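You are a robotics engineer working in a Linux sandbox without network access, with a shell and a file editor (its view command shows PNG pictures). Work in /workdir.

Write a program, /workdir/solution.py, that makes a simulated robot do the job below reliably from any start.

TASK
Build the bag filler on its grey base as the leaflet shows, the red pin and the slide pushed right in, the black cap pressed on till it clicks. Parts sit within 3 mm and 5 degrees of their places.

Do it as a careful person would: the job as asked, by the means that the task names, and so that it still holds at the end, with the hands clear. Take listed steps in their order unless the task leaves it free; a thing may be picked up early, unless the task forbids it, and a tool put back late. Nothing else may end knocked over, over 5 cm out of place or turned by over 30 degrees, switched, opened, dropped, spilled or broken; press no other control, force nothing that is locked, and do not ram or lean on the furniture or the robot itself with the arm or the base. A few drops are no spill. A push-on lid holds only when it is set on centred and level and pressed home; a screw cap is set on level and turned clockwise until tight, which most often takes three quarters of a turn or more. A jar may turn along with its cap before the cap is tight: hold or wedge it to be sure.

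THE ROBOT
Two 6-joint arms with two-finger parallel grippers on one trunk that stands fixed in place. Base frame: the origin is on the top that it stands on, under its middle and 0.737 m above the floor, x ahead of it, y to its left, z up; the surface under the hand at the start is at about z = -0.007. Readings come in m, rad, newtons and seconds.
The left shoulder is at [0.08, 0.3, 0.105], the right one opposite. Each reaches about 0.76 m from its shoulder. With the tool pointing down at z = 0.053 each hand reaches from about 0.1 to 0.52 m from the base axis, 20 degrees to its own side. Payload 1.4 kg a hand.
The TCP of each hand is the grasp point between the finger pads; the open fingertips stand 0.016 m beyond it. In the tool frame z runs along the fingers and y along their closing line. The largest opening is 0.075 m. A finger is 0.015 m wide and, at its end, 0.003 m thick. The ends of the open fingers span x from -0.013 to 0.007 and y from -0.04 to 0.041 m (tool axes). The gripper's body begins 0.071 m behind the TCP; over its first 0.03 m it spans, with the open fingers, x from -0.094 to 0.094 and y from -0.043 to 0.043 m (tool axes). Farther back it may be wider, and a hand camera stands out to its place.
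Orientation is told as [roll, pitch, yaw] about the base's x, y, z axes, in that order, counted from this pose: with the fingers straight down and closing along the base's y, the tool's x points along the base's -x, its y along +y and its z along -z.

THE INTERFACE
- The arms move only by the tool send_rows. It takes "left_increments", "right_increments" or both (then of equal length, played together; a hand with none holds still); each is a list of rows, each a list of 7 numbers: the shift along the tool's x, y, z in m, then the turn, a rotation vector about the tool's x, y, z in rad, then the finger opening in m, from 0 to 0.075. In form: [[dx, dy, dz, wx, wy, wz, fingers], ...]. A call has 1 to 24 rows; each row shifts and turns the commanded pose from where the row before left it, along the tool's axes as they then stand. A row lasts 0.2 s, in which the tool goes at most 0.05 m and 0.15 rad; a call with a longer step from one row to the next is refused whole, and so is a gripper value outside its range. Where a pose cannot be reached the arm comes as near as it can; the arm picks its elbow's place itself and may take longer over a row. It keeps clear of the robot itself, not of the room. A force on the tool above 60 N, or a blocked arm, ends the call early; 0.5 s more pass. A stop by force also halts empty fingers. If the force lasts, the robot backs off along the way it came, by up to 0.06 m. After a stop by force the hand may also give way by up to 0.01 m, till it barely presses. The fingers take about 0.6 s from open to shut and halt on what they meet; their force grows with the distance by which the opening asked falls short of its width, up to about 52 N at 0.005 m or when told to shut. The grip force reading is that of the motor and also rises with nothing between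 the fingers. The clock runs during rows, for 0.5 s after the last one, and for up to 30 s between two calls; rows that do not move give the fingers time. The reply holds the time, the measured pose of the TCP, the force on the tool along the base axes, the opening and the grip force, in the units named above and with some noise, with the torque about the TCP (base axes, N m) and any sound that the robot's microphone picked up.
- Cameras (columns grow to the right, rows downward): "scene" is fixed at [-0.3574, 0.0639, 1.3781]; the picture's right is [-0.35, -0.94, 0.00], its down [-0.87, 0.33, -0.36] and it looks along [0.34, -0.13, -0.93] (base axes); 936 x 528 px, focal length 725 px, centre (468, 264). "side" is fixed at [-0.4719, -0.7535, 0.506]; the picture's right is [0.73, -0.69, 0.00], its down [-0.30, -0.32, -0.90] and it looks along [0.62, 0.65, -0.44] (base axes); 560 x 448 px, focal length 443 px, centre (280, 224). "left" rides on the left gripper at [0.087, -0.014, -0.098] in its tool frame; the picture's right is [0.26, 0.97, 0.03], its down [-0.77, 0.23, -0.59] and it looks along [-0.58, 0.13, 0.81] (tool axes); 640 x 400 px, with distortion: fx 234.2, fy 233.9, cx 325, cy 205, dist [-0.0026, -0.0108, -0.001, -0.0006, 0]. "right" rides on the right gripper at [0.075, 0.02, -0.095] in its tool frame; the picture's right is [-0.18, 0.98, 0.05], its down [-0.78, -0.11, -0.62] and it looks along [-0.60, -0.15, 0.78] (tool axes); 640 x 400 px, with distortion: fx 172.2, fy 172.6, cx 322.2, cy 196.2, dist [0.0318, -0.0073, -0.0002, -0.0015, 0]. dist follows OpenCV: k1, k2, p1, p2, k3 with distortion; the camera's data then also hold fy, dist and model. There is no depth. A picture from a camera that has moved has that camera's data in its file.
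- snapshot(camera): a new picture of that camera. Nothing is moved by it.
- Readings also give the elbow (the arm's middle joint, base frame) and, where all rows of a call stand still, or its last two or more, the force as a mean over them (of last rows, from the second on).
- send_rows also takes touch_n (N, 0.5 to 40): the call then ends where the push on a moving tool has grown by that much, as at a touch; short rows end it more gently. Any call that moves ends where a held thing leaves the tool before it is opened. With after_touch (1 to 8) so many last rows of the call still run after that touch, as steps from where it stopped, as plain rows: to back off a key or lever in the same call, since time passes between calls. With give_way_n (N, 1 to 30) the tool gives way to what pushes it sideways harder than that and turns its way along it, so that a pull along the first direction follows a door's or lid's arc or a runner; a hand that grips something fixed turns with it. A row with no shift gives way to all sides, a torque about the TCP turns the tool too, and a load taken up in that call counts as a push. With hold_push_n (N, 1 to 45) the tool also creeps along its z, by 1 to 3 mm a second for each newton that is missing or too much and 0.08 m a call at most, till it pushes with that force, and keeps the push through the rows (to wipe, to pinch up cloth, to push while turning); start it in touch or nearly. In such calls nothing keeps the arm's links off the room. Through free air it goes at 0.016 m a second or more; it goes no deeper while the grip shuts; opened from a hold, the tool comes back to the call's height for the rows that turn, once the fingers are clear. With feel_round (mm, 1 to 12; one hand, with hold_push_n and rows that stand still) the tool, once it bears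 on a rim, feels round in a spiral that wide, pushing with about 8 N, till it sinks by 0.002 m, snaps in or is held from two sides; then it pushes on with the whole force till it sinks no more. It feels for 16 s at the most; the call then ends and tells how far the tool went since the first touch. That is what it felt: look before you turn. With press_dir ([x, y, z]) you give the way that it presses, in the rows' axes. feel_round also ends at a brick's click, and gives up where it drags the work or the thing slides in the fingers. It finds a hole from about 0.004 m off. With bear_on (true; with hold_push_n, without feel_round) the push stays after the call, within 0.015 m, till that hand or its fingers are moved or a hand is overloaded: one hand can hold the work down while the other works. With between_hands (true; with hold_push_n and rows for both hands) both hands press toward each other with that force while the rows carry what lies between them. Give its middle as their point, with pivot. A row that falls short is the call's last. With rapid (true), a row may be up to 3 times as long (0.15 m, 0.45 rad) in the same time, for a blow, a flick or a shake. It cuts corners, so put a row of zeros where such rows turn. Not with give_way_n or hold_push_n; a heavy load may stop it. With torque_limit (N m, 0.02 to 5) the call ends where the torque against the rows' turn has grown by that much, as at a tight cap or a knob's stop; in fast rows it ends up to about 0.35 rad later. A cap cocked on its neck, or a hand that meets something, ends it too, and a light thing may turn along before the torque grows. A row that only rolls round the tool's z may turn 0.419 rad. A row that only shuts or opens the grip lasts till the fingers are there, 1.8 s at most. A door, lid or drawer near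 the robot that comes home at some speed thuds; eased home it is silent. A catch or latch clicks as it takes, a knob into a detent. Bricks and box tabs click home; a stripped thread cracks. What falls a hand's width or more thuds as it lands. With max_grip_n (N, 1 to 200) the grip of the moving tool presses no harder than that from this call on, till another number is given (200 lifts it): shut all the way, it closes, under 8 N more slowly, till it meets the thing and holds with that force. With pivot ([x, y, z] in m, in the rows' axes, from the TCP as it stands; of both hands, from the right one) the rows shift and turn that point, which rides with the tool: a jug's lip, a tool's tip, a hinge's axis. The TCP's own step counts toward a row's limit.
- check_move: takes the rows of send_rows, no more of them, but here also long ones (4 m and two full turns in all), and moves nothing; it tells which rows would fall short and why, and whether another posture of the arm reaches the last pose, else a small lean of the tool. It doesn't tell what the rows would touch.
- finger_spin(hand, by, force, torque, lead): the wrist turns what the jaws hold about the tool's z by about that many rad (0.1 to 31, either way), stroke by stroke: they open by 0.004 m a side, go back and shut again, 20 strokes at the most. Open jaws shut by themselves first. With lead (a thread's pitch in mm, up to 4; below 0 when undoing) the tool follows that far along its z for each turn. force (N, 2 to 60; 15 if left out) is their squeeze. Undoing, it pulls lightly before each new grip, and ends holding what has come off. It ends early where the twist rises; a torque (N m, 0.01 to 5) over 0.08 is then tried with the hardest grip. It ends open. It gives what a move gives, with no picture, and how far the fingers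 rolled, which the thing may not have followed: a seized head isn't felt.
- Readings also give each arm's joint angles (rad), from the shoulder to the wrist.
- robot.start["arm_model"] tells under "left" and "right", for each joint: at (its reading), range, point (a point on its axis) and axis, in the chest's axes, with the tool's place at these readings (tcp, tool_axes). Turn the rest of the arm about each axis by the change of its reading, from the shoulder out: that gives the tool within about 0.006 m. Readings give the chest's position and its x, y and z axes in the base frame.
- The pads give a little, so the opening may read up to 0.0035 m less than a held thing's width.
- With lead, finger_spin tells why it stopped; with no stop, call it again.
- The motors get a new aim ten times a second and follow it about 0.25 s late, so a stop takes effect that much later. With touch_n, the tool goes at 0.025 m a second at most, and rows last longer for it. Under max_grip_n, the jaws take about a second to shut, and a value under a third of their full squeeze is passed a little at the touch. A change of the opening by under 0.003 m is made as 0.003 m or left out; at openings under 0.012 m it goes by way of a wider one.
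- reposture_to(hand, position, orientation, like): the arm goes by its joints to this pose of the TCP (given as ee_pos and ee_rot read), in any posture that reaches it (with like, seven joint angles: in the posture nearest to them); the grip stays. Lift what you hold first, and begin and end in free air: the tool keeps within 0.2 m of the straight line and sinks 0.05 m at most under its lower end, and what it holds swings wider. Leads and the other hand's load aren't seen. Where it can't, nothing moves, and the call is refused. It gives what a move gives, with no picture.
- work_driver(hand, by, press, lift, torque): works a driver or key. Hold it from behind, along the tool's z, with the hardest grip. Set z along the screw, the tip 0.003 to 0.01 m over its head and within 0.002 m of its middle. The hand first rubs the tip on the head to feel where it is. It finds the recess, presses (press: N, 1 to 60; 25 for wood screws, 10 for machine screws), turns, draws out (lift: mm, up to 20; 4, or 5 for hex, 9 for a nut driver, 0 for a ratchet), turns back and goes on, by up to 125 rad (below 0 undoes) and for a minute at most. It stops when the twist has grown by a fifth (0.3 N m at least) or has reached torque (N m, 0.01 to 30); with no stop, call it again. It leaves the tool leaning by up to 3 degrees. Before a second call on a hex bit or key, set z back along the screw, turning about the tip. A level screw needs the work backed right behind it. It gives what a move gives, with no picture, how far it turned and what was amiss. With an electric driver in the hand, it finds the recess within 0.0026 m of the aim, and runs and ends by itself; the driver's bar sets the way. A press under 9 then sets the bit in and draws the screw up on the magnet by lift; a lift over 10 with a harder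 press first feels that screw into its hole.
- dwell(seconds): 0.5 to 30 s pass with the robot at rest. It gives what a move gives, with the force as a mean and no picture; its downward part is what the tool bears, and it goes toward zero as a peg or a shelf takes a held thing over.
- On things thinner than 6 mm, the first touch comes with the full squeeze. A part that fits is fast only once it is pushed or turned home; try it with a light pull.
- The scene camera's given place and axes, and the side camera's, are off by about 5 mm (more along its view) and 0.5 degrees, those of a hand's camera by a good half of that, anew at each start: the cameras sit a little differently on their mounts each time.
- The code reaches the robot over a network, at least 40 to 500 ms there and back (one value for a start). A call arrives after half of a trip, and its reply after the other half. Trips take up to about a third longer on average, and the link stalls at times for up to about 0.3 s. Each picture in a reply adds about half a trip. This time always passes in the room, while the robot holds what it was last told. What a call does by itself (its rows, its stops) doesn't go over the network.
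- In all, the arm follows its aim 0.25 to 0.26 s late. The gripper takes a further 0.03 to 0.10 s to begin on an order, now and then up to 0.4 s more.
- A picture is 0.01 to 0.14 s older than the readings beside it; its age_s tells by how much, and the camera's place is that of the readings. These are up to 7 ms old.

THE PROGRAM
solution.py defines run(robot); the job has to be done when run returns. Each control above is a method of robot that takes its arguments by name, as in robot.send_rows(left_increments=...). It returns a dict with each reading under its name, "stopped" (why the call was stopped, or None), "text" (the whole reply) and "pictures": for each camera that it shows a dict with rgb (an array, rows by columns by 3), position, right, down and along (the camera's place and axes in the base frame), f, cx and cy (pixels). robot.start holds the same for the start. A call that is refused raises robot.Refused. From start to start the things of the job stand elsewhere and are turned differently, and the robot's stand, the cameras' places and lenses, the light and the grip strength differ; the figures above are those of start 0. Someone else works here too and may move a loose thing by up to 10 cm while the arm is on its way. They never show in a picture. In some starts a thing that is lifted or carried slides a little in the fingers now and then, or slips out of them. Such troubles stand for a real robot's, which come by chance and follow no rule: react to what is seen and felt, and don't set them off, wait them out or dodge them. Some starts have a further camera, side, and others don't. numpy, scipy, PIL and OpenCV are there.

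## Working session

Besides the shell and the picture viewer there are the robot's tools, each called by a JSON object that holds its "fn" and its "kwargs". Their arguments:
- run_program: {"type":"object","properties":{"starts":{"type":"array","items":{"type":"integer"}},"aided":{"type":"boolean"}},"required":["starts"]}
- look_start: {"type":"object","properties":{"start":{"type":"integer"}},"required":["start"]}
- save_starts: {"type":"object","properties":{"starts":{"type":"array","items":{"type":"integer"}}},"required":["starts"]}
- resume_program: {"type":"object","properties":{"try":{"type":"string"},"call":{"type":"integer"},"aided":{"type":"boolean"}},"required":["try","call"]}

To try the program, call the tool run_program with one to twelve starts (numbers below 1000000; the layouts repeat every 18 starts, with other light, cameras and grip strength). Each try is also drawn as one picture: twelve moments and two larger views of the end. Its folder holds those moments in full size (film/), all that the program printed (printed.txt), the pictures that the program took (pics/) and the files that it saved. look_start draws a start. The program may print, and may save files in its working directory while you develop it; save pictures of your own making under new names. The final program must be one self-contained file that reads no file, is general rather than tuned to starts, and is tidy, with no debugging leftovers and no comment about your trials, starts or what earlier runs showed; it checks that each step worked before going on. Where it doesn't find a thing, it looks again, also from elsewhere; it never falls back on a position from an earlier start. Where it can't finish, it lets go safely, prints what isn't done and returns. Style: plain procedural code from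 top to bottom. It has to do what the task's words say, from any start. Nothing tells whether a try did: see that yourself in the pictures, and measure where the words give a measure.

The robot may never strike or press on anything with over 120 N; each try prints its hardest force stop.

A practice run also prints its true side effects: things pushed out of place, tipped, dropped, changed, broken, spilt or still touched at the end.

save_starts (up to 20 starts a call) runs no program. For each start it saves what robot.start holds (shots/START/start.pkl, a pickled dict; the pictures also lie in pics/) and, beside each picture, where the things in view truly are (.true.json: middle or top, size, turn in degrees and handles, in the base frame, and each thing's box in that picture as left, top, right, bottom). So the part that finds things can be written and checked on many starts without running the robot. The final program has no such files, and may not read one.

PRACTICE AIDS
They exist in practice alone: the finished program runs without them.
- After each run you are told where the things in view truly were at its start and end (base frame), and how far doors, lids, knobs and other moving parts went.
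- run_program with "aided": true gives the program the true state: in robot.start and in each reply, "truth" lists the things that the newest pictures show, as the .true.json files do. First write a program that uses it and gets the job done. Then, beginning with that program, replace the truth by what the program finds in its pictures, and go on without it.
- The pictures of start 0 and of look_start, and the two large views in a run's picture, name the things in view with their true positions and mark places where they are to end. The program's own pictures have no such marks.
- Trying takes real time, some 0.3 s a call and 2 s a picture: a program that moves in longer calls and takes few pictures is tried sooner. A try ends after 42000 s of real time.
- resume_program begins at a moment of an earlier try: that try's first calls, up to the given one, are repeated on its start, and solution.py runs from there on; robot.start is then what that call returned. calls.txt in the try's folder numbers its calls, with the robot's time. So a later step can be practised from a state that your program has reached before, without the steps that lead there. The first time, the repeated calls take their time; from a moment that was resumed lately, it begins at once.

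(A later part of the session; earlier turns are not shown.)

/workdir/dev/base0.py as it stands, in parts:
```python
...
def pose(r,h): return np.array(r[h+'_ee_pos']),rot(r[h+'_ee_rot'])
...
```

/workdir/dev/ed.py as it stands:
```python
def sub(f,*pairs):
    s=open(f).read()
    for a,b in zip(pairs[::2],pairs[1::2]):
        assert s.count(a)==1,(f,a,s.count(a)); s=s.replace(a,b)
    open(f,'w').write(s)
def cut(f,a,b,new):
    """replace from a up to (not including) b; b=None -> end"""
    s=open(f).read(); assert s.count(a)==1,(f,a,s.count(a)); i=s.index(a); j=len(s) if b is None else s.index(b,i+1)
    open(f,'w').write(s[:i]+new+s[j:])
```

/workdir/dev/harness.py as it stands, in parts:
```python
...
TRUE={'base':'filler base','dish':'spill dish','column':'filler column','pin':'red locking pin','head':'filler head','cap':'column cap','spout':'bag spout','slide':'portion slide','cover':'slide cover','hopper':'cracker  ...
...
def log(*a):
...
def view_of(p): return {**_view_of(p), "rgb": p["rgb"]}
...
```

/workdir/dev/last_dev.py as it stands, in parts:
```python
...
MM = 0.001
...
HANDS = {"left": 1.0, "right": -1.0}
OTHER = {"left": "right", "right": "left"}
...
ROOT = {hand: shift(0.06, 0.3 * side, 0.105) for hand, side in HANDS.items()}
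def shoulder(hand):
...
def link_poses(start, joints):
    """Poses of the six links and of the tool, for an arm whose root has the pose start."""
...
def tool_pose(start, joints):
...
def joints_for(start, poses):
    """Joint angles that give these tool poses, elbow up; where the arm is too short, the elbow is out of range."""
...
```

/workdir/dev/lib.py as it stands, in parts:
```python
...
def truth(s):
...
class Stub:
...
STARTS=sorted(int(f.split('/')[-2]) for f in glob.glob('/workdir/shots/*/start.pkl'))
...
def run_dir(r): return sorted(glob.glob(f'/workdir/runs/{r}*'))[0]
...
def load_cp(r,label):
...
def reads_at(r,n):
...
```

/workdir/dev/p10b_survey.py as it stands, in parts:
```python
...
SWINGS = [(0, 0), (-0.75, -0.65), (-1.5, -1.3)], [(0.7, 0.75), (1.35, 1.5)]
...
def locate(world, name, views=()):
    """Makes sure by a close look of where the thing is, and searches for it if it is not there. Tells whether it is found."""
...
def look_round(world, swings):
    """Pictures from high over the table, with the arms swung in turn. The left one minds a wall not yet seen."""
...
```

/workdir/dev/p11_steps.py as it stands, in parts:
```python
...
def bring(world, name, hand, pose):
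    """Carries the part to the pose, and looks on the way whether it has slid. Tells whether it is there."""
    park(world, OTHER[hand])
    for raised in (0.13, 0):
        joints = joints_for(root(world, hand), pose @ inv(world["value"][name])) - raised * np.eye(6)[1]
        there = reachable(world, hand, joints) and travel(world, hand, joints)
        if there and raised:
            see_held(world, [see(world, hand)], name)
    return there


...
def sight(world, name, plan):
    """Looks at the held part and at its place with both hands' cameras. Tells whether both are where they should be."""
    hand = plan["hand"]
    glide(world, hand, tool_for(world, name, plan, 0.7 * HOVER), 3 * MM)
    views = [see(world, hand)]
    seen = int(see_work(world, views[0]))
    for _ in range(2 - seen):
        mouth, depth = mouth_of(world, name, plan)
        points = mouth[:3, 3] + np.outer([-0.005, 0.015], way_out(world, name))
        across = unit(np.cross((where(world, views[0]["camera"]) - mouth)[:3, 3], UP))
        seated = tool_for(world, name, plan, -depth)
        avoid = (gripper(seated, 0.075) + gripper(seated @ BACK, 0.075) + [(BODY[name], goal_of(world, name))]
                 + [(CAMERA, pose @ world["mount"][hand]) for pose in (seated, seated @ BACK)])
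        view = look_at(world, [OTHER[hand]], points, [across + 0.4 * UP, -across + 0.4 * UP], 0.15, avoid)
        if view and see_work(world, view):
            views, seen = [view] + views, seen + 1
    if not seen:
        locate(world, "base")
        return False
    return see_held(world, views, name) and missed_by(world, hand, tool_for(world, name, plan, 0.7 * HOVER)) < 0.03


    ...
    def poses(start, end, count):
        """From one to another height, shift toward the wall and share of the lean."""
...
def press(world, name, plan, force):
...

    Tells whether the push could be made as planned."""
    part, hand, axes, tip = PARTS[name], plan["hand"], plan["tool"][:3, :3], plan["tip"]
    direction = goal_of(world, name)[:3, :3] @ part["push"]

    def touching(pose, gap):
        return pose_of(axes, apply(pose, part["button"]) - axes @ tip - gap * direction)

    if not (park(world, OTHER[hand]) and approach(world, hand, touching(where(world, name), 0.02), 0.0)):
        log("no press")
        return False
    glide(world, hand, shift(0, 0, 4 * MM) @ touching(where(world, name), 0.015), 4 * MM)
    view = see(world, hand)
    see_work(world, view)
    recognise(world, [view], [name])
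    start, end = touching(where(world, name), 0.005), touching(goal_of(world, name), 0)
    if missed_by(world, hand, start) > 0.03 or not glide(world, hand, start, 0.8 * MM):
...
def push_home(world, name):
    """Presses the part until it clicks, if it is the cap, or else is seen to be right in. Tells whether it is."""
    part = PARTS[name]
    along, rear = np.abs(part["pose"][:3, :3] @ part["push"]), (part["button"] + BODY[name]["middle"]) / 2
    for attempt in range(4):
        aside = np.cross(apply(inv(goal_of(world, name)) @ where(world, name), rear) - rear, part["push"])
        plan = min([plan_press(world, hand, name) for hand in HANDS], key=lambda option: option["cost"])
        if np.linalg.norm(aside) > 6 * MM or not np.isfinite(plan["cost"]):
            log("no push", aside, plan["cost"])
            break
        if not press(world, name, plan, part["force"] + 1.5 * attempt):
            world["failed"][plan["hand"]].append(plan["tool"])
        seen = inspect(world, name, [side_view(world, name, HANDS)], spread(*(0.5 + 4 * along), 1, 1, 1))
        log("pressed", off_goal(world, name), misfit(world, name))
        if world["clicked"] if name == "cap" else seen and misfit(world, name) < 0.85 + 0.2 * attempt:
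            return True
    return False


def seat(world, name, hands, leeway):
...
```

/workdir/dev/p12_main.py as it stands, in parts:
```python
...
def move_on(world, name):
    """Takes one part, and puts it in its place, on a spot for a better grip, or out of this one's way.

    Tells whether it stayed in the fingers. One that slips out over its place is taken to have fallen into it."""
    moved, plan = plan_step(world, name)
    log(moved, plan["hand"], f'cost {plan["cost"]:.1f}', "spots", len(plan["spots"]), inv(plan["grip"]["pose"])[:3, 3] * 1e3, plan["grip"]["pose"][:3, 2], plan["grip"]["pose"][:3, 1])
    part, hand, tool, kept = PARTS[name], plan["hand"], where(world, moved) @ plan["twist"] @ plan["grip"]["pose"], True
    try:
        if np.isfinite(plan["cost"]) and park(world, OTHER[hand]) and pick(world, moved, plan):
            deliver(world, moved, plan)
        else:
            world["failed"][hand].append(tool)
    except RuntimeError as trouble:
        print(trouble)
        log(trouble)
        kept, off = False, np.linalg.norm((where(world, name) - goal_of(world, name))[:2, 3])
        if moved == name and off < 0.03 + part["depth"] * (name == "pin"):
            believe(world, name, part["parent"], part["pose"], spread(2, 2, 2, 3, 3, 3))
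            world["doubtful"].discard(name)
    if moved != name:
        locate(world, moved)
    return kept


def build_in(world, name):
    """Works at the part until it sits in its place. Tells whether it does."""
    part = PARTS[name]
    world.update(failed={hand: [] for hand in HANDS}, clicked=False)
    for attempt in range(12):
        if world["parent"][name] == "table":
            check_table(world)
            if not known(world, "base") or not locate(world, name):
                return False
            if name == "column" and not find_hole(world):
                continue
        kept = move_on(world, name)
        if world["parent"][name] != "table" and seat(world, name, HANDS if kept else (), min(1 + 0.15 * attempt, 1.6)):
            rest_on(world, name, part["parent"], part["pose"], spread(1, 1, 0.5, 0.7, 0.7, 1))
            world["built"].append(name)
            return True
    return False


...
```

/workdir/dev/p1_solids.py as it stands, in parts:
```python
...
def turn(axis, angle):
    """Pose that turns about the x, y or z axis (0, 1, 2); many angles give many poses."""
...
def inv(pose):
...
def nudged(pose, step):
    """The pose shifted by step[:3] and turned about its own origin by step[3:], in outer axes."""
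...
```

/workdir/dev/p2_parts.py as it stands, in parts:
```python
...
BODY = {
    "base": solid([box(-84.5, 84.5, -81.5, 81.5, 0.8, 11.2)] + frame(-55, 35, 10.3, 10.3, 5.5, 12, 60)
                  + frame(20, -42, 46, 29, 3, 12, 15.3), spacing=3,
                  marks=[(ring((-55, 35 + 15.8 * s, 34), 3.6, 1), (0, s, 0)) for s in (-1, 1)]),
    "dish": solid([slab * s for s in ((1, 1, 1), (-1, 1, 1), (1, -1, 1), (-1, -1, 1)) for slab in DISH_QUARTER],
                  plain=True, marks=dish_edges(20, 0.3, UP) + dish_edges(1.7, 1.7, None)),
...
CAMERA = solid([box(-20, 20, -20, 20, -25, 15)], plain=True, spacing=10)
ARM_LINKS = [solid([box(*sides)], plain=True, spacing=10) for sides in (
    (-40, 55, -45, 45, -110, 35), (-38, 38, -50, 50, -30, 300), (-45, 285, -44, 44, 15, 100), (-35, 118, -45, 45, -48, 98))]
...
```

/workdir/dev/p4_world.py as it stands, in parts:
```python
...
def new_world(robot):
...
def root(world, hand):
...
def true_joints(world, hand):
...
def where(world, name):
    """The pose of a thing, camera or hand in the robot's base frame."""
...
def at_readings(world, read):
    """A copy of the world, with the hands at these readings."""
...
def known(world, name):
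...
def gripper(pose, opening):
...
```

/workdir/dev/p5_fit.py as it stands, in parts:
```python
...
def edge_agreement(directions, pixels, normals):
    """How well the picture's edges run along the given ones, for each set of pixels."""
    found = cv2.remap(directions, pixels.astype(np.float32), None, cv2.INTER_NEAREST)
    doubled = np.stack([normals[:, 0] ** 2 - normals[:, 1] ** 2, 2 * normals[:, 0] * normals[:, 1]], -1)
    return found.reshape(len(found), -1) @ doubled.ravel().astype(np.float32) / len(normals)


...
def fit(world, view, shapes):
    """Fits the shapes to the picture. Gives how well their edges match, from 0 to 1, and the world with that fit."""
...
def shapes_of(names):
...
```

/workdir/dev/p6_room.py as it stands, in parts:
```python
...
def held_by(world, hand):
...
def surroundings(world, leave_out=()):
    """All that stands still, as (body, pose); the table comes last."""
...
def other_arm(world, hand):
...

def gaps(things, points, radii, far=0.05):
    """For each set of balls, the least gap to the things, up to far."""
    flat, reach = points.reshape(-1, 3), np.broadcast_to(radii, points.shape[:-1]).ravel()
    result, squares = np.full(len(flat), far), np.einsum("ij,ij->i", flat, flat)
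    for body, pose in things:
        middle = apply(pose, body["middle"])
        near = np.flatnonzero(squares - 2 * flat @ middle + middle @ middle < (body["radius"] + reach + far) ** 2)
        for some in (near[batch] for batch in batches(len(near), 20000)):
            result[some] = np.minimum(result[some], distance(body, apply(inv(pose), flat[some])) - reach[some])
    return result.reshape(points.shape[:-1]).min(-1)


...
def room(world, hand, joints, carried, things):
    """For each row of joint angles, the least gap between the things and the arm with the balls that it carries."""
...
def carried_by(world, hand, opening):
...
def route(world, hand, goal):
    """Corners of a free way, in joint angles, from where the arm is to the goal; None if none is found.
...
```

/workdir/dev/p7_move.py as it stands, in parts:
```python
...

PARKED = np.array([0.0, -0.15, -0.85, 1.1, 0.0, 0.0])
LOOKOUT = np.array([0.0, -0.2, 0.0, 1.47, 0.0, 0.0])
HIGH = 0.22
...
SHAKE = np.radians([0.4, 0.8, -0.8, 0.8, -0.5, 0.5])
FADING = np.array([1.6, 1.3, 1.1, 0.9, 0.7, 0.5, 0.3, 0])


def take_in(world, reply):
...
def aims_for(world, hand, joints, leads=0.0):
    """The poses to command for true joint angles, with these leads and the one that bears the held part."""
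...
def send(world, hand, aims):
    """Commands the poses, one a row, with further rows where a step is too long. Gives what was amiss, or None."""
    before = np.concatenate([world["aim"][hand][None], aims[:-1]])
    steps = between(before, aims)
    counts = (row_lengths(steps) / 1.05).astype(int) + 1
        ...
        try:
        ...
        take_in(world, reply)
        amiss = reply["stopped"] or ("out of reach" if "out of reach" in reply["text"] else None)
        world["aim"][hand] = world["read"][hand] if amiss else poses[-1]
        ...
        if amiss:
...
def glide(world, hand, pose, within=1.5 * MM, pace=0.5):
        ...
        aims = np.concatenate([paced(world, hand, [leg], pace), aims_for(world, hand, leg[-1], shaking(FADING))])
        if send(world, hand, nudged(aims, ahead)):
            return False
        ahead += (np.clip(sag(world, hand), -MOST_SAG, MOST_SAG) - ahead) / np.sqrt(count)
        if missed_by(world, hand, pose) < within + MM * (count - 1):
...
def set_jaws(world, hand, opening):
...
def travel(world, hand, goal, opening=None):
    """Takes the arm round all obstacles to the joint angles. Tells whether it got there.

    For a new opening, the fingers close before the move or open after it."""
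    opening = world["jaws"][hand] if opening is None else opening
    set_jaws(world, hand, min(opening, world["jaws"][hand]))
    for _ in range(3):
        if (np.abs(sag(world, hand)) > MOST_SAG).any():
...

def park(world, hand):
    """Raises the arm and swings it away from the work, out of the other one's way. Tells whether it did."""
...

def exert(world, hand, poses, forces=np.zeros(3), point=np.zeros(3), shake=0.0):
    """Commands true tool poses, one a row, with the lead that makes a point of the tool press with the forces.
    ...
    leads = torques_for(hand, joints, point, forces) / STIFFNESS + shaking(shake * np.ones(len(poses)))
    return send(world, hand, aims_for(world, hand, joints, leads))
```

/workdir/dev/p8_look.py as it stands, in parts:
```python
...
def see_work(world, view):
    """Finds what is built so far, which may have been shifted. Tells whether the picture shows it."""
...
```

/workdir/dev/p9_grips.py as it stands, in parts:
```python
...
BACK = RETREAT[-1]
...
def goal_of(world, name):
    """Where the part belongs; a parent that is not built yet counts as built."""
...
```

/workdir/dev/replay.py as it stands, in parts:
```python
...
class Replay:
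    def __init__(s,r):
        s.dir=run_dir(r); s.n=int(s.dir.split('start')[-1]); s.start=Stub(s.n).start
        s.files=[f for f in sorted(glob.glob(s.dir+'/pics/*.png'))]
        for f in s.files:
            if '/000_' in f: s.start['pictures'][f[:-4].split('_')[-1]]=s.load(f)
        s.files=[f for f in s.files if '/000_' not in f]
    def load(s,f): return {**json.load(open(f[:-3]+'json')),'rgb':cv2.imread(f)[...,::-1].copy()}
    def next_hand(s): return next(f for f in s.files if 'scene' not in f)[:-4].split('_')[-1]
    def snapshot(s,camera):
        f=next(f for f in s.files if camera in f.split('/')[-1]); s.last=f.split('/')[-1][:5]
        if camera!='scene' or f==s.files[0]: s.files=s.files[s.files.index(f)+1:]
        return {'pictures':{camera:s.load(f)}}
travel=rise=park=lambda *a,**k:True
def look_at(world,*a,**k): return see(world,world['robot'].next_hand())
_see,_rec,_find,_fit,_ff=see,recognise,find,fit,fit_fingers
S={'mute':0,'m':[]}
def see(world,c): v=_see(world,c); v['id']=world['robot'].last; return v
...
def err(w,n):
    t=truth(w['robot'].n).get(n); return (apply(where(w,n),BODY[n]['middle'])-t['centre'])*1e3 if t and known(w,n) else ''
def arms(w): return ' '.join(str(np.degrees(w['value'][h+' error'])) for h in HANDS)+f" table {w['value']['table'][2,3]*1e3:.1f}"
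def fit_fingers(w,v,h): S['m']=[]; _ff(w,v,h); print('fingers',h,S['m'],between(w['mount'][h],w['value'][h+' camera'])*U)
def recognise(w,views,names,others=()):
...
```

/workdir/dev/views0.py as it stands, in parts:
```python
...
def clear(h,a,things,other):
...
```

```bash
cd /workdir/dev; cat > t.py <<'E'
from ed import *
sub('p7_move.py',
'PARKED = np.array([0.0, -0.15, -0.85, 1.1, 0.0, 0.0])\n',
'PARKED = np.array([[0.0, -0.15, -0.85, 1.1, 0.0, 0.0], [0.0, -0.55, -0.1, 0.75, 0.0, 0.0], [0.0, 0.25, -1.0, 0.85, 0.0, 0.0]])\n',
'FADING = np.array([1.6, 1.3, 1.1, 0.9, 0.7, 0.5, 0.3, 0])\n',
'FADING = np.array([1.6, 1.3, 1.1, 0.9, 0.7, 0.5, 0.3, 0])\nCROWDED = "would meet the other arm"\n',
'''reply["stopped"] or ("out of reach" if "out of reach" in reply["text"] else None)''',
'''reply["stopped"] or next((words for words in (CROWDED, "out of reach") if words in reply["text"]), None)''',
'''        if send(world, hand, nudged(aims, ahead)):
            return False
''','''        amiss = send(world, hand, nudged(aims, ahead))
        if amiss == CROWDED and make_way(world, hand, pose):
            continue
        if amiss:
            return False
''',
'''    For a new opening, the fingers close before the move or open after it."""
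    opening = world["jaws"][hand] if opening is None else opening
    set_jaws(world, hand, min(opening, world["jaws"][hand]))
''','''    For a new opening, the fingers close before the move, unless they meet something there, or open after it."""
    before = world["jaws"][hand]
    opening = before if opening is None else opening
    set_jaws(world, hand, min(opening, before))
    if world["opening"][hand] > opening + 5 * MM:
        set_jaws(world, hand, before)
''',
'''    return send(world, hand, aims_for(world, hand, joints, leads))
''','''    amiss = send(world, hand, aims_for(world, hand, joints, leads))
    if amiss == CROWDED:
        make_way(world, hand, poses[-1])
    return amiss
''')
cut('p7_move.py','def park(','def exert(','''def park(world, hand, avoid=()):
    """Raises the arm and swings it away from the work; it leans where it must to keep clear. Tells whether it did."""
    now, options = true_joints(world, hand), np.vstack([PARKED + 0.3 * swing * np.eye(6)[0] for swing in range(-4, 5)])
    busy = np.linspace(0, where(world, "base")[:3, 3] - shoulder(OTHER[hand]), 6) + shoulder(OTHER[hand]) - shoulder(hand)
    nearest = np.linalg.norm((0.3 * turn(2, options[:, 0])[:, None, :3, 0] - busy)[..., :2], axis=2).min(1)
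    free = room(world, hand, options, carried_by(world, hand, 0.075), surroundings(world) + other_arm(world, hand) + list(avoid))
    costs = (8 * np.maximum(0.3 - nearest, 0) + 200 * np.maximum(0.045 - free, 0) + 0.2 * np.abs(options[:, 0] - now[0])
             + 3 * np.abs(options[:, 1] - PARKED[0, 1]))
    return any(np.abs(now - goal).max() < 0.1 or travel(world, hand, goal) for goal in options[np.argsort(costs)[:3]])


def make_way(world, hand, pose):
    """Parks the other arm, if it is idle, clear of this one on its way to the pose. Tells whether it did."""
    return not held_by(world, OTHER[hand]) and park(world, OTHER[hand], arm_at(world, hand, pose))


''')
sub('p7_move.py','''    busy = np.linspace(0, where(world, "base")[:3, 3] - shoulder(OTHER[hand]), 6) + shoulder(OTHER[hand]) - shoulder(hand)
''','''    busy = np.linspace(shoulder(OTHER[hand]), where(world, "base")[:3, 3], 6) - shoulder(hand)
''')
sub('p6_room.py','''def gaps(things''','''def arm_at(world, hand, pose):
    """The arm's links, its camera and its open gripper as they are with the tool in this pose."""
    links = link_poses(root(world, hand), joints_for(root(world, hand), pose))
    return list(zip(ARM_LINKS, links)) + [(CAMERA, pose @ world["mount"][hand])] + gripper(pose, 0.075)


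def gaps(things''')
sub('p11_steps.py','''    park(world, OTHER[hand])
    for raised''','''    make_way(world, hand, pose @ inv(world["value"][name]))
    for raised''',
'''        avoid = (gripper(seated, 0.075) + gripper(seated @ BACK, 0.075) + [(BODY[name], goal_of(world, name))]
                 + [(CAMERA, pose @ world["mount"][hand]) for pose in (seated, seated @ BACK)])
''','''        avoid = arm_at(world, hand, seated) + arm_at(world, hand, seated @ BACK) + [(BODY[name], goal_of(world, name))]
''',
'if not (park(world, OTHER[hand]) and approach','if not (make_way(world, hand, plan["tool"]) and approach',
'''    see_work(world, view)
    recognise(world, [view], [name])
''','''    if not see_work(world, view):
        locate(world, "base")
        return False
    recognise(world, [view], [name])
''')
sub('p12_main.py','and park(world, OTHER[hand]) and pick','and make_way(world, hand, tool) and pick',
'''        if world["parent"][name] == "table":
            check_table''','''        if world["parent"][name] == "table" or not known(world, "base"):
            check_table''')
E
python3 t.py; grep -n "^def turn" -A8 p1_solids.py; awk -F'[][]' '$2>=178 && $2<=232' ../runs/046_start305/log.txt | cut -c1-110 | head -40
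```

```text
3:def turn(axis, angle):
4-    """Pose that turns about the x, y or z axis (0, 1, 2); many angles give many poses."""
5-    return pose_of(Rotation.from_rotvec(np.multiply.outer(angle, np.eye(3)[axis])).as_matrix())
6-
7-
8-def shift(x, y=None, z=None):
9-    return pose_of(np.eye(3), x if y is None else (x, y, z))
10-
11-
[178]  clings? [32.8 60.8] 73.9497465595537
[180]  see l179 base++ 72 72 72 moved [0.7 1.1 0.0 0.0 0.0 -0.2] err [0.0 0.1 -1.2] yaw 0.4 tilt 0.2/0
[180]  see r180 base++ 78 77 77 moved [0.0 -0.0 0.0 -0.0 0.0 0.1] err [0.0 0.1 -1.1] yaw 0.5 tilt 0.2/0
[180]  see l179,r180 pin 70/51 71/52 72/57 moved [-1.5 -1.9 -2.1 -1.2 -2.6 1.4] err [2.4 1.7 -1.7] yaw -3.1 ti
[180] let go True [0.4 -5.9 -2.2 2.6 -1.3 1.5] 3.7276906222036947
[180] let go True [0.4 -5.9 -2.2 2.6 -1.3 1.5] 3.7276906222036947
[188]  see l188 base++ 28 31 34 NOT SEEN [0.0 0.0 0.0 0.0 0.0 0.0] err [24.0 18.2 -1.1] yaw 17.5 tilt 0.2/0
[188]  see l188 pin 42 NOT SEEN [0.0 0.0 0.0 0.0 0.0 0.0] err [14.4 25.7 -2.7] yaw 15.9 tilt 87.5/92
[192] press unsteady
[192]  viewpoints 6.0 [2.5 3.5]
[195]  see l195 base++ 23 27 28 NOT SEEN [0.0 0.0 0.0 0.0 0.0 0.0] err [65.0 -67.8 -1.1] yaw 4.5 tilt 0.2/0
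[195] pressed [0.4 -5.9 -2.2 2.6 -1.3 1.5] 3.7276906222036947
[201]     send_rows {} left hand out of reach, approached as far as the arm can: row 1 (row 1: the arm would m
[202]  see l202 base++ 26 29 30 NOT SEEN [0.0 0.0 0.0 0.0 0.0 0.0] err [70.0 -66.8 -3.1] yaw 7.5 tilt 0.2/2
[202]  see l202 pin 15 NOT SEEN [0.0 0.0 0.0 0.0 0.0 0.0] err [145.4 -24.3 -2.7] yaw 28.9 tilt 87.5/94
[202] press unsteady
[202]  viewpoints 6.0 [2.1 1.7]
[204]  see r204 base++ 22 20 26 NOT SEEN [0.0 0.0 0.0 0.0 0.0 0.0] err [70.0 -66.8 -3.1] yaw 8.5 tilt 0.2/2
[204] pressed [0.4 -5.9 -2.2 2.6 -1.3 1.5] 3.7276906222036947
[210]  see r210 base++ 23 25 35 NOT SEEN [0.0 0.0 0.0 0.0 0.0 0.0] err [75.0 -72.8 -1.1] yaw 12.5 tilt 0.2/0
[210]  see r210 pin 31 NOT SEEN [0.0 0.0 0.0 0.0 0.0 0.0] err [149.4 -34.3 -0.7] yaw 38.9 tilt 87.5/96
[214] press unsteady
[214]  viewpoints 6.0 [5.1 1.7]
[217]  see r217 base++ 20 24 24 NOT SEEN [0.0 0.0 0.0 0.0 0.0 0.0] err [75.0 -72.8 -1.1] yaw 12.5 tilt 0.2/0
[217] pressed [0.4 -5.9 -2.2 2.6 -1.3 1.5] 3.7276906222036947
[225]  see r225 base++ 13 19 31 NOT SEEN [0.0 0.0 0.0 0.0 0.0 0.0] err [76.0 -73.8 -1.1] yaw 13.5 tilt 0.2/0
[225]  see r225 pin 38 NOT SEEN [0.0 0.0 0.0 0.0 0.0 0.0] err [149.4 -37.3 -0.7] yaw 40.9 tilt 87.5/96
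[229] press unsteady
[229]  viewpoints 6.0 [inf 1.6]
[232]  see r232 base++ 17 18 36 NOT SEEN [0.0 0.0 0.0 0.0 0.0 0.0] err [76.0 -74.8 -1.1] yaw 13.5 tilt 0.2/0
[232] pressed [0.4 -5.9 -2.2 2.6 -1.3 1.5] 3.7276906222036947
[232] pin right cost 4.4 spots 0 [-5.8 -0.0 6.3] [-0.0 1.0 0.3] [1.0 0.0 0.0]
```

```bash
cd /workdir/dev; cat > t.py <<'E'
from ed import *
sub('p11_steps.py','''< 0.85 + 0.2 * attempt:
            return True
''','''< 0.85 + 0.2 * attempt:
            return True
        if not (seen or locate(world, "base")):
            break
''')
E
python3 t.py; cat > t.py <<'E'
exec(open('/workdir/dev/lib.py').read())
np.set_printoptions(linewidth=220, formatter={'float': lambda x: f'{x:.2f}'})
for p in PARKED: print(tool_pose(ROOT['left'],p)[:3,3], link_poses(ROOT['left'],p)[2][:3,3],link_poses(ROOT['left'],p)[4][:3,3], joints_for(ROOT['left'],tool_pose(ROOT['left'],p)))
def travel(w,h,g,o=None):
    c=route(w,h,g); print('travel',h,g,None if c is None else len(c)); return c is not None
for r,lab,n,h in [('044_start243','slide',412,'right'),('044_start243','slide',446,'right'),('046_start305','pin',172,'left'),('044_start231','pin',137,'right'),('044_start243','slide',400,'right')]:
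    w=load_cp(r,lab); w['read'],rep=reads_at(r,n); w['opening']={x:rep[x+'_opening'] for x in HANDS}
    print(r,n,true_joints(w,OTHER[h])); print(make_way(w,h,where(w,h)))
E
python3 t.py; python3 replay.py 045_start301 | cut -c1-170 | head -30
```

```text
[0.36 0.30 0.54] [0.04 0.30 0.37] [0.20 0.30 0.60] [0.00 -0.15 -0.85 1.10 0.00 -0.00]
[0.34 0.30 0.46] [-0.06 0.30 0.33] [0.17 0.30 0.52] [0.00 -0.55 -0.10 0.75 0.00 -0.00]
[0.52 0.30 0.50] [0.15 0.30 0.36] [0.36 0.30 0.56] [0.00 0.25 -1.00 0.85 0.00 -0.00]
044_start243 412 [1.20 -0.15 -0.86 1.11 0.00 -0.00]
travel left [0.60 -0.55 -0.10 0.75 0.00 0.00] 2
True
044_start243 446 [1.20 -0.15 -0.86 1.11 0.00 -0.00]
travel left [0.60 -0.55 -0.10 0.75 0.00 0.00] 2
True
046_start305 172 [0.63 1.06 -0.91 1.25 1.09 -1.00]
travel right [0.60 -0.15 -0.85 1.10 0.00 0.00] 5
True
044_start231 137 [0.32 -0.16 -0.84 1.10 -0.02 -0.01]
travel left [0.00 -0.55 -0.10 0.75 0.00 0.00] None
travel left [0.30 -0.55 -0.10 0.75 0.00 0.00] None
travel left [-0.30 -0.55 -0.10 0.75 0.00 0.00] None
False
044_start243 400 [1.20 -0.15 -0.86 1.11 0.00 -0.00]
True
fingers left [np.float64(0.792024704760912)] [-0.3 2.4 -3.5 0.1 0.0 -0.0]
fingers right [np.float64(0.7954789180785997)] [2.2 -0.2 0.1 -0.5 0.1 0.3]
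find hopper 1.18 [16.2 -7.2 -3.7] [0.0 -0.0 -0.0 0.0 0.0 0.0] [0.0 -0.0 -0.0 0.0 0.0 0.0] table -6.7
find spout 1.41 [12.3 -1.9 -3.7] [0.0 -0.0 -0.0 0.0 0.0 0.0] [0.0 -0.0 -0.0 0.0 0.0 0.0] table -6.7
find head 0.80 [16.4 3.0 -1.8] [0.0 -0.0 -0.0 0.0 0.0 0.0] [0.0 -0.0 -0.0 0.0 0.0 0.0] table -6.9
find lid 1.24 [14.7 -4.2 -3.8] [0.0 -0.0 -0.0 0.0 0.0 0.0] [0.0 -0.0 -0.0 0.0 0.0 0.0] table -6.8
 see ['006_l'] head+++ [65.7] True [15.1 -16.8 -5.2] [-0.0 -0.0 -0.0 0.3 -1.5 2.3] [0.0 -0.0 -0.0 0.0 0.0 0.0] table -7.9
 see ['008_r'] head+++ [73.6] True [13.4 -7.2 -5.8] [-0.1 -0.0 -0.0 0.6 -0.5 2.1] [0.0 -0.0 -0.1 -1.0 -0.2 1.7] table -10.9
 see ['011_l'] head+++ [32.8] False [13.4 -7.2 -5.8] [-0.1 -0.0 -0.0 0.6 -0.5 2.1] [0.0 -0.0 -0.1 -1.0 -0.2 1.7] table -10.9
 see ['013_r'] head+++ [0.0] False [13.4 -7.2 -5.8] [-0.1 -0.0 -0.0 0.6 -0.5 2.1] [0.0 -0.0 -0.1 -1.0 -0.2 1.7] table -10.9
 see ['016_l'] head+++ [48.4] True [8.1 -4.6 -7.5] [0.1 1.0 0.2 2.3 0.5 1.6] [-0.0 -0.1 -0.0 -0.4 0.0 1.7] table -15.9
 see ['018_r'] head+++ [0.0] False [8.1 -4.6 -7.5] [0.1 1.0 0.2 2.3 0.5 1.6] [-0.0 -0.1 -0.0 -0.4 0.0 1.7] table -15.9
find board 1.23 [8.6 -5.3 -12.8] [-0.1 1.3 0.3 2.5 0.9 1.6] [-0.0 -0.1 0.0 -0.4 0.1 1.6] table -15.8
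find leaflet 2.06  [-0.2 1.5 0.3 2.6 1.1 1.5] [-0.0 -0.1 0.0 -0.5 0.1 1.5] table -16.0
 see ['022_l'] head+++++ [63.4] True [7.1 -4.6 -5.2] [-0.1 1.6 0.4 2.6 1.1 1.9] [-0.0 -0.1 0.0 -0.5 0.0 1.6] table -15.9
 see ['024_r'] head+++++ [71.9] True [6.1 -2.7 -3.5] [-0.1 1.7 0.3 2.6 1.1 1.8] [-0.2 -0.4 0.0 -0.5 1.3 1.3] table -14.1
 see ['027_l'] head+++++ [66.9] True [7.2 -2.5 -3.0] [-0.1 1.7 0.3 2.7 1.4 2.0] [-0.2 -0.4 0.0 -0.5 1.3 1.3] table -13.7
 see ['029_r'] head+++++ [70.9] True [6.5 -2.3 -2.7] [-0.1 1.7 0.3 2.8 1.4 2.0] [-0.4 -0.8 -0.0 -0.3 1.5 1.0] table -13.9
find base 0.89 [5.7 -4.0 -10.4] [0.0 1.6 0.3 2.8 1.4 2.1] [-0.4 -0.8 -0.0 -0.3 1.5 1.0] table -13.8
find slide 0.98 [3.7 -5.8 -10.3] [-0.0 1.6 0.3 2.8 1.5 2.0] [-0.4 -0.7 -0.0 -0.4 1.5 1.0] table -13.4
find cover 0.87 [7.3 -6.4 -10.2] [-0.1 1.6 0.3 2.8 1.6 2.0] [-0.4 -0.7 -0.0 -0.4 1.5 1.0] table -13.2
find dish 1.28 [-0.6 -5.9 -10.5] [0.0 1.6 0.3 2.8 1.4 2.2] [-0.4 -0.7 -0.0 -0.4 1.5 1.1] table -13.4
find column 0.81 [9.8 -6.4 -10.0] [0.0 1.7 0.3 2.8 1.4 2.3] [-0.4 -0.7 -0.0 -0.4 1.5 1.1] table -13.3
find cap 0.98 [6.9 -2.8 -10.3] [0.0 1.7 0.3 2.8 1.4 2.3] [-0.4 -0.7 -0.0 -0.5 1.5 1.1] table -13.2
find pin 0.90 [10.0 -3.2 -10.5] [0.0 1.7 0.3 2.8 1.4 2.3] [-0.4 -0.7 -0.0 -0.5 1.5 1.1] table -13.2
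 see ['033_l'] board [38.2 50.5] True [0.2 -1.1 -9.7] [0.0 1.8 0.1 2.8 1.4 2.2] [-0.4 -0.7 -0.0 -0.5 1.5 1.0] table -12.7
 see ['033_l'] column [54.3 60.0] True [4.1 -0.8 -8.9] [0.0 1.8 0.1 2.8 1.4 2.1] [-0.4 -0.7 -0.0 -0.5 1.5 1.0] table -12.6
 see ['035_l'] base [43.2 44.3 42.8] False [5.7 -4.7 -9.2] [0.0 1.8 0.1 2.8 1.4 2.1] [-0.4 -0.7 -0.0 -0.5 1.5 1.0] table -12.6
 see ['039_l'] base [25.9 40.4] False [5.7 -4.7 -9.2] [0.0 1.8 0.1 2.8 1.4 2.1] [-0.4 -0.7 -0.0 -0.5 1.5 1.0] table -12.6
find base 0.00  [0.0 1.8 0.1 2.8 1.4 2.1] [-0.4 -0.7 -0.0 -0.5 1.5 1.0] table -12.6
```

```bash
cd /workdir; for d in runs/03[6-9]* runs/04*; do s=${d##*start}; [ -d $d/pics ] && [ $(ls $d/pics | wc -l) -gt 60 ] && echo -n "${d#runs/}:$((s%18))$([ -d shots/$s ] || echo '*') "; done; nproc; df -h . | tail -1
```

```text
036_start48:12* 036_start49:13* 036_start50:14* 036_start51:15* 036_start52:16* 036_start53:17* 036_start54:0* 036_start60:6* 037_start200:2* 037_start201:3* 037_start202:4* 037_start203:5* 037_start205:7* 037_start206:8* 037_start207:9 037_start208:10* 039_start207:9 039_start209:11* 039_start210:12* 039_start211:13* 039_start212:14* 039_start213:15* 039_start214:16* 039_start215:17* 039_start216:0* 040_start213:15* 041_start209:11* 041_start213:15* 041_start215:17* 041_start217:1* 041_start218:2* 041_start219:3* 041_start220:4* 041_start221:5* 041_start223:7* 043_start224:8* 043_start225:9* 043_start226:10* 043_start227:11* 043_start228:12* 043_start229:13* 043_start230:14* 043_start231:15* 043_start232:16* 044_start231:15* 044_start233:17* 044_start234:0* 044_start235:1* 044_start236:2* 044_start237:3* 044_start243:9* 044_start245:11* 044_start249:15* 045_start300:12* 045_start301:13 045_start302:14* 045_start303:15* 045_start304:16* 045_start305:17* 045_start306:0*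 045_start307:1* 045_start308:2* 046_start301:13 046_start305:17* 046_start309:3* 046_start310:4* 046_start311:5* 046_start313:7* 046_start314:8* 046_start315:9* 046_start316:10* 2
/dev/vda        252G   25G   57G  31% /
```

```bash
cd /workdir/dev; cat > t.py <<'E'
from ed import *
sub('replay.py',"s.start=Stub(s.n).start\n","s.start=Stub(s.n).start if s.n in STARTS else {'pictures':{}}\n",
"        s.files=[f for f in s.files if '/000_' not in f]\n","""        s.files=[f for f in s.files if '/000_' not in f]
        s.T=truth(s.n)
        if s.n not in STARTS:
            M=pickle.load(open(sorted(glob.glob(s.dir+'/cp_*'))[0],'rb'))['mount']
            for h in HANDS:
                p=view_of(s.start['pictures'][h])['pose']@inv(M[h])
                s.start.update({h+'_ee_pos':p[:3,3],h+'_ee_rot':Rotation.from_matrix(p[:3,:3]@np.diag([-1,1,-1])).as_euler('xyz'),h+'_opening':0.0752})
            for k,name,kw,rep in pickle.load(open(s.dir+'/log.pkl','rb'))[:30][::-1]:
                ts=rep.get('truth') or []; ts=ts['things'] if isinstance(ts,dict) else ts
                s.T.update({n:t for t in ts for n,k in TRUE.items() if k==t['name']})
""","t=truth(w['robot'].n).get(n)","t=w['robot'].T.get(n)")
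E
python3 t.py; cat > t_cal0.py <<'E'
"""saves the world after the scene-only finds, for each run"""
import sys; a=sys.argv[1:]; sys.argv=sys.argv[:1]
exec(open('/workdir/dev/replay.py').read())
find=_find; fit_fingers=_ff; S['mute']=1
runs={}
for d in sorted(glob.glob('/workdir/runs/03[6-9]*')+glob.glob('/workdir/runs/04*')):
    n=int(d.split('start')[-1])
    if len(glob.glob(d+'/pics/*'))>60 and (n in STARTS or glob.glob(d+'/cp_*dish*') and os.path.exists(d+'/log.pkl')): runs[n if n!=301 else d]=d.split('/')[-1]
os.makedirs('/tmp/cal',exist_ok=True)
for r in list(runs.values())[int(a[0])::2]:
    w=new_world(Replay(r))
    for h in HANDS: fit_fingers(w,{**view_of(w['robot'].start['pictures'][h]),'camera':h+' camera'},h)
    views=[see(w,'scene')]+look_round(w,SWINGS[0]); q=[]
    for name in ("hopper","spout","head","lid"): q.append(round(find(w,name,views,0.8,2),2))
    pickle.dump(({k:v for k,v in w.items() if k!='robot'},[v for v in views if v['camera']!='scene camera'],w['robot'].T),open(f'/tmp/cal/{r}.pkl','wb'))
    print(r,q,flush=True)
E
export OMP_NUM_THREADS=1 OPENBLAS_NUM_THREADS=1; (python3 t_cal0.py 0 > /tmp/c0.txt 2>&1 & python3 t_cal0.py 1 > /tmp/c1.txt 2>&1; wait); tail -3 /tmp/c0.txt /tmp/c1.txt; ls /tmp/cal | wc -l; du -sh /tmp/cal
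```

```text
50
887M	/tmp/caltail: option used in invalid context -- 3
```

```bash
cd /workdir/dev; cat /tmp/c0.txt /tmp/c1.txt | sed 's/np.float64//g; s/np.float32//g; s/[()]//g' | sort | awk '{printf "%s %s%s%s%s; ", $1,$2,$3,$4,$5}' | sed 's/_start/_/g' | cut -c1-2500; cat > t_cal1.py <<'E'
exec(open('/workdir/dev/lib.py').read())
np.set_printoptions(linewidth=220, formatter={'float': lambda x: f'{x:.0f}'})
def chain(w,views,names,lim):
    ms=[]
    for v in views:
        m,f=fit(at_readings(w,v['read']),v,shapes_of(names)); ms.append(m)
        if m>lim: w=f
    return w,np.array(ms)
for f in sorted(glob.glob('/tmp/cal/*.pkl'))[int(sys.argv[1])::2]:
    w,V,T=pickle.load(open(f,'rb')); z=T['base']['foot_top_z'][0] if 'base' in T else T['hopper']['foot_top_z'][0]; out={}
    for head in (1,0):
        names=[n for n in BODY if known(w,n) and (head or n!='head')]
        for first in range(len(V)):
            t=time.process_time(); w2,ms=chain(w,V[first:]+V[:first],names,0.5)
            out[head,first]=(np.roll(ms,first),(w2['value']['table'][2,3]-z)*1e3,[np.degrees(w2['value'][h+' error']) for h in HANDS],time.process_time()-t)
    cp=sorted(glob.glob(run_dir(f.split('/')[-1][:-4])+'/cp_*')); ref=[np.degrees(pickle.load(open(cp[-1],'rb'))['value'][h+' error']) for h in HANDS] if cp else None
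    pickle.dump((out,ref),open(f[:-4]+'.out','wb'))
E
export OMP_NUM_THREADS=1 OPENBLAS_NUM_THREADS=1; (timeout 3000 python3 t_cal1.py 0 > /tmp/c0b.txt 2>&1 & timeout 3000 python3 t_cal1.py 1 > /tmp/c1b.txt 2>&1; wait); cat /tmp/c0b.txt; ls /tmp/cal/*.out | wc -l
```

```text
036_48 [1.06,1.19,1.02,1.23]; 036_49 [1.12,1.42,0.98,1.24]; 036_50 [1.03,1.42,1.07,1.24]; 036_51 [1.24,1.45,1.13,1.26]; 036_52 [1.2,1.31,1.1,1.24]; 036_53 [1.25,1.42,0.99,1.22]; 036_54 [1.23,1.51,1.19,1.28]; 036_60 [1.14,1.47,1.12,1.24]; 039_207 [1.22,1.4,1.1,0.0]; 039_210 [1.19,1.39,1.1,1.2]; 039_211 [1.05,1.43,0.83,1.23]; 039_212 [1.2,1.43,0.97,1.25]; 039_214 [1.19,1.25,1.08,1.22]; 039_216 [1.17,1.3,1.14,1.21]; 041_209 [1.1,0.89,0.85,1.04]; 041_213 [1.22,1.44,1.03,1.25]; 041_215 [1.22,1.16,0.93,1.23]; 041_217 [1.22,1.48,1.17,1.24]; 041_218 [1.16,1.12,1.09,1.24]; 041_219 [1.1,1.28,1.11,1.25]; 041_220 [1.24,1.44,1.13,1.26]; 041_221 [1.21,1.45,1.08,1.26]; 041_223 [1.25,1.43,1.0,1.22]; 043_224 [1.19,1.44,1.02,1.22]; 043_225 [1.26,1.53,1.22,1.28]; 043_226 [1.26,1.35,1.04,1.22]; 043_227 [1.05,1.13,0.92,0.0]; 043_228 [1.16,1.39,1.1,1.23]; 043_229 [1.16,1.42,0.91,1.25]; 043_230 [1.04,1.37,1.03,1.23]; 043_232 [0.89,1.31,1.08,1.26]; 044_231 [1.2,1.37,1.11,1.24]; 044_233 [1.24,1.41,0.95,1.25]; 044_234 [1.19,1.24,1.07,1.23]; 044_235 [1.2,1.34,1.08,1.24]; 044_236 [1.23,1.42,0.0,1.27]; 044_237 [1.27,1.44,1.08,1.25]; 044_243 [1.24,1.48,1.13,1.26]; 044_245 [1.1,1.09,0.87,1.2]; 044_249 [1.22,1.46,1.04,1.25]; 045_301 [1.18,1.41,0.8,1.24]; 046_301 [1.16,1.41,0.94,1.25]; 046_305 [1.24,1.41,0.94,1.25]; 046_309 [1.3,1.48,1.17,1.26]; 046_310 [1.24,1.42,1.09,1.24]; 046_311 [1.19,1.5,1.13,1.24]; 046_313 [1.21,1.45,1.06,1.24]; 046_314 [1.19,1.43,1.03,0.0]; 046_315 [1.25,1.14,1.15,1.03]; 046_316 [1.19,1.23,1.01,1.23]; 
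50
```

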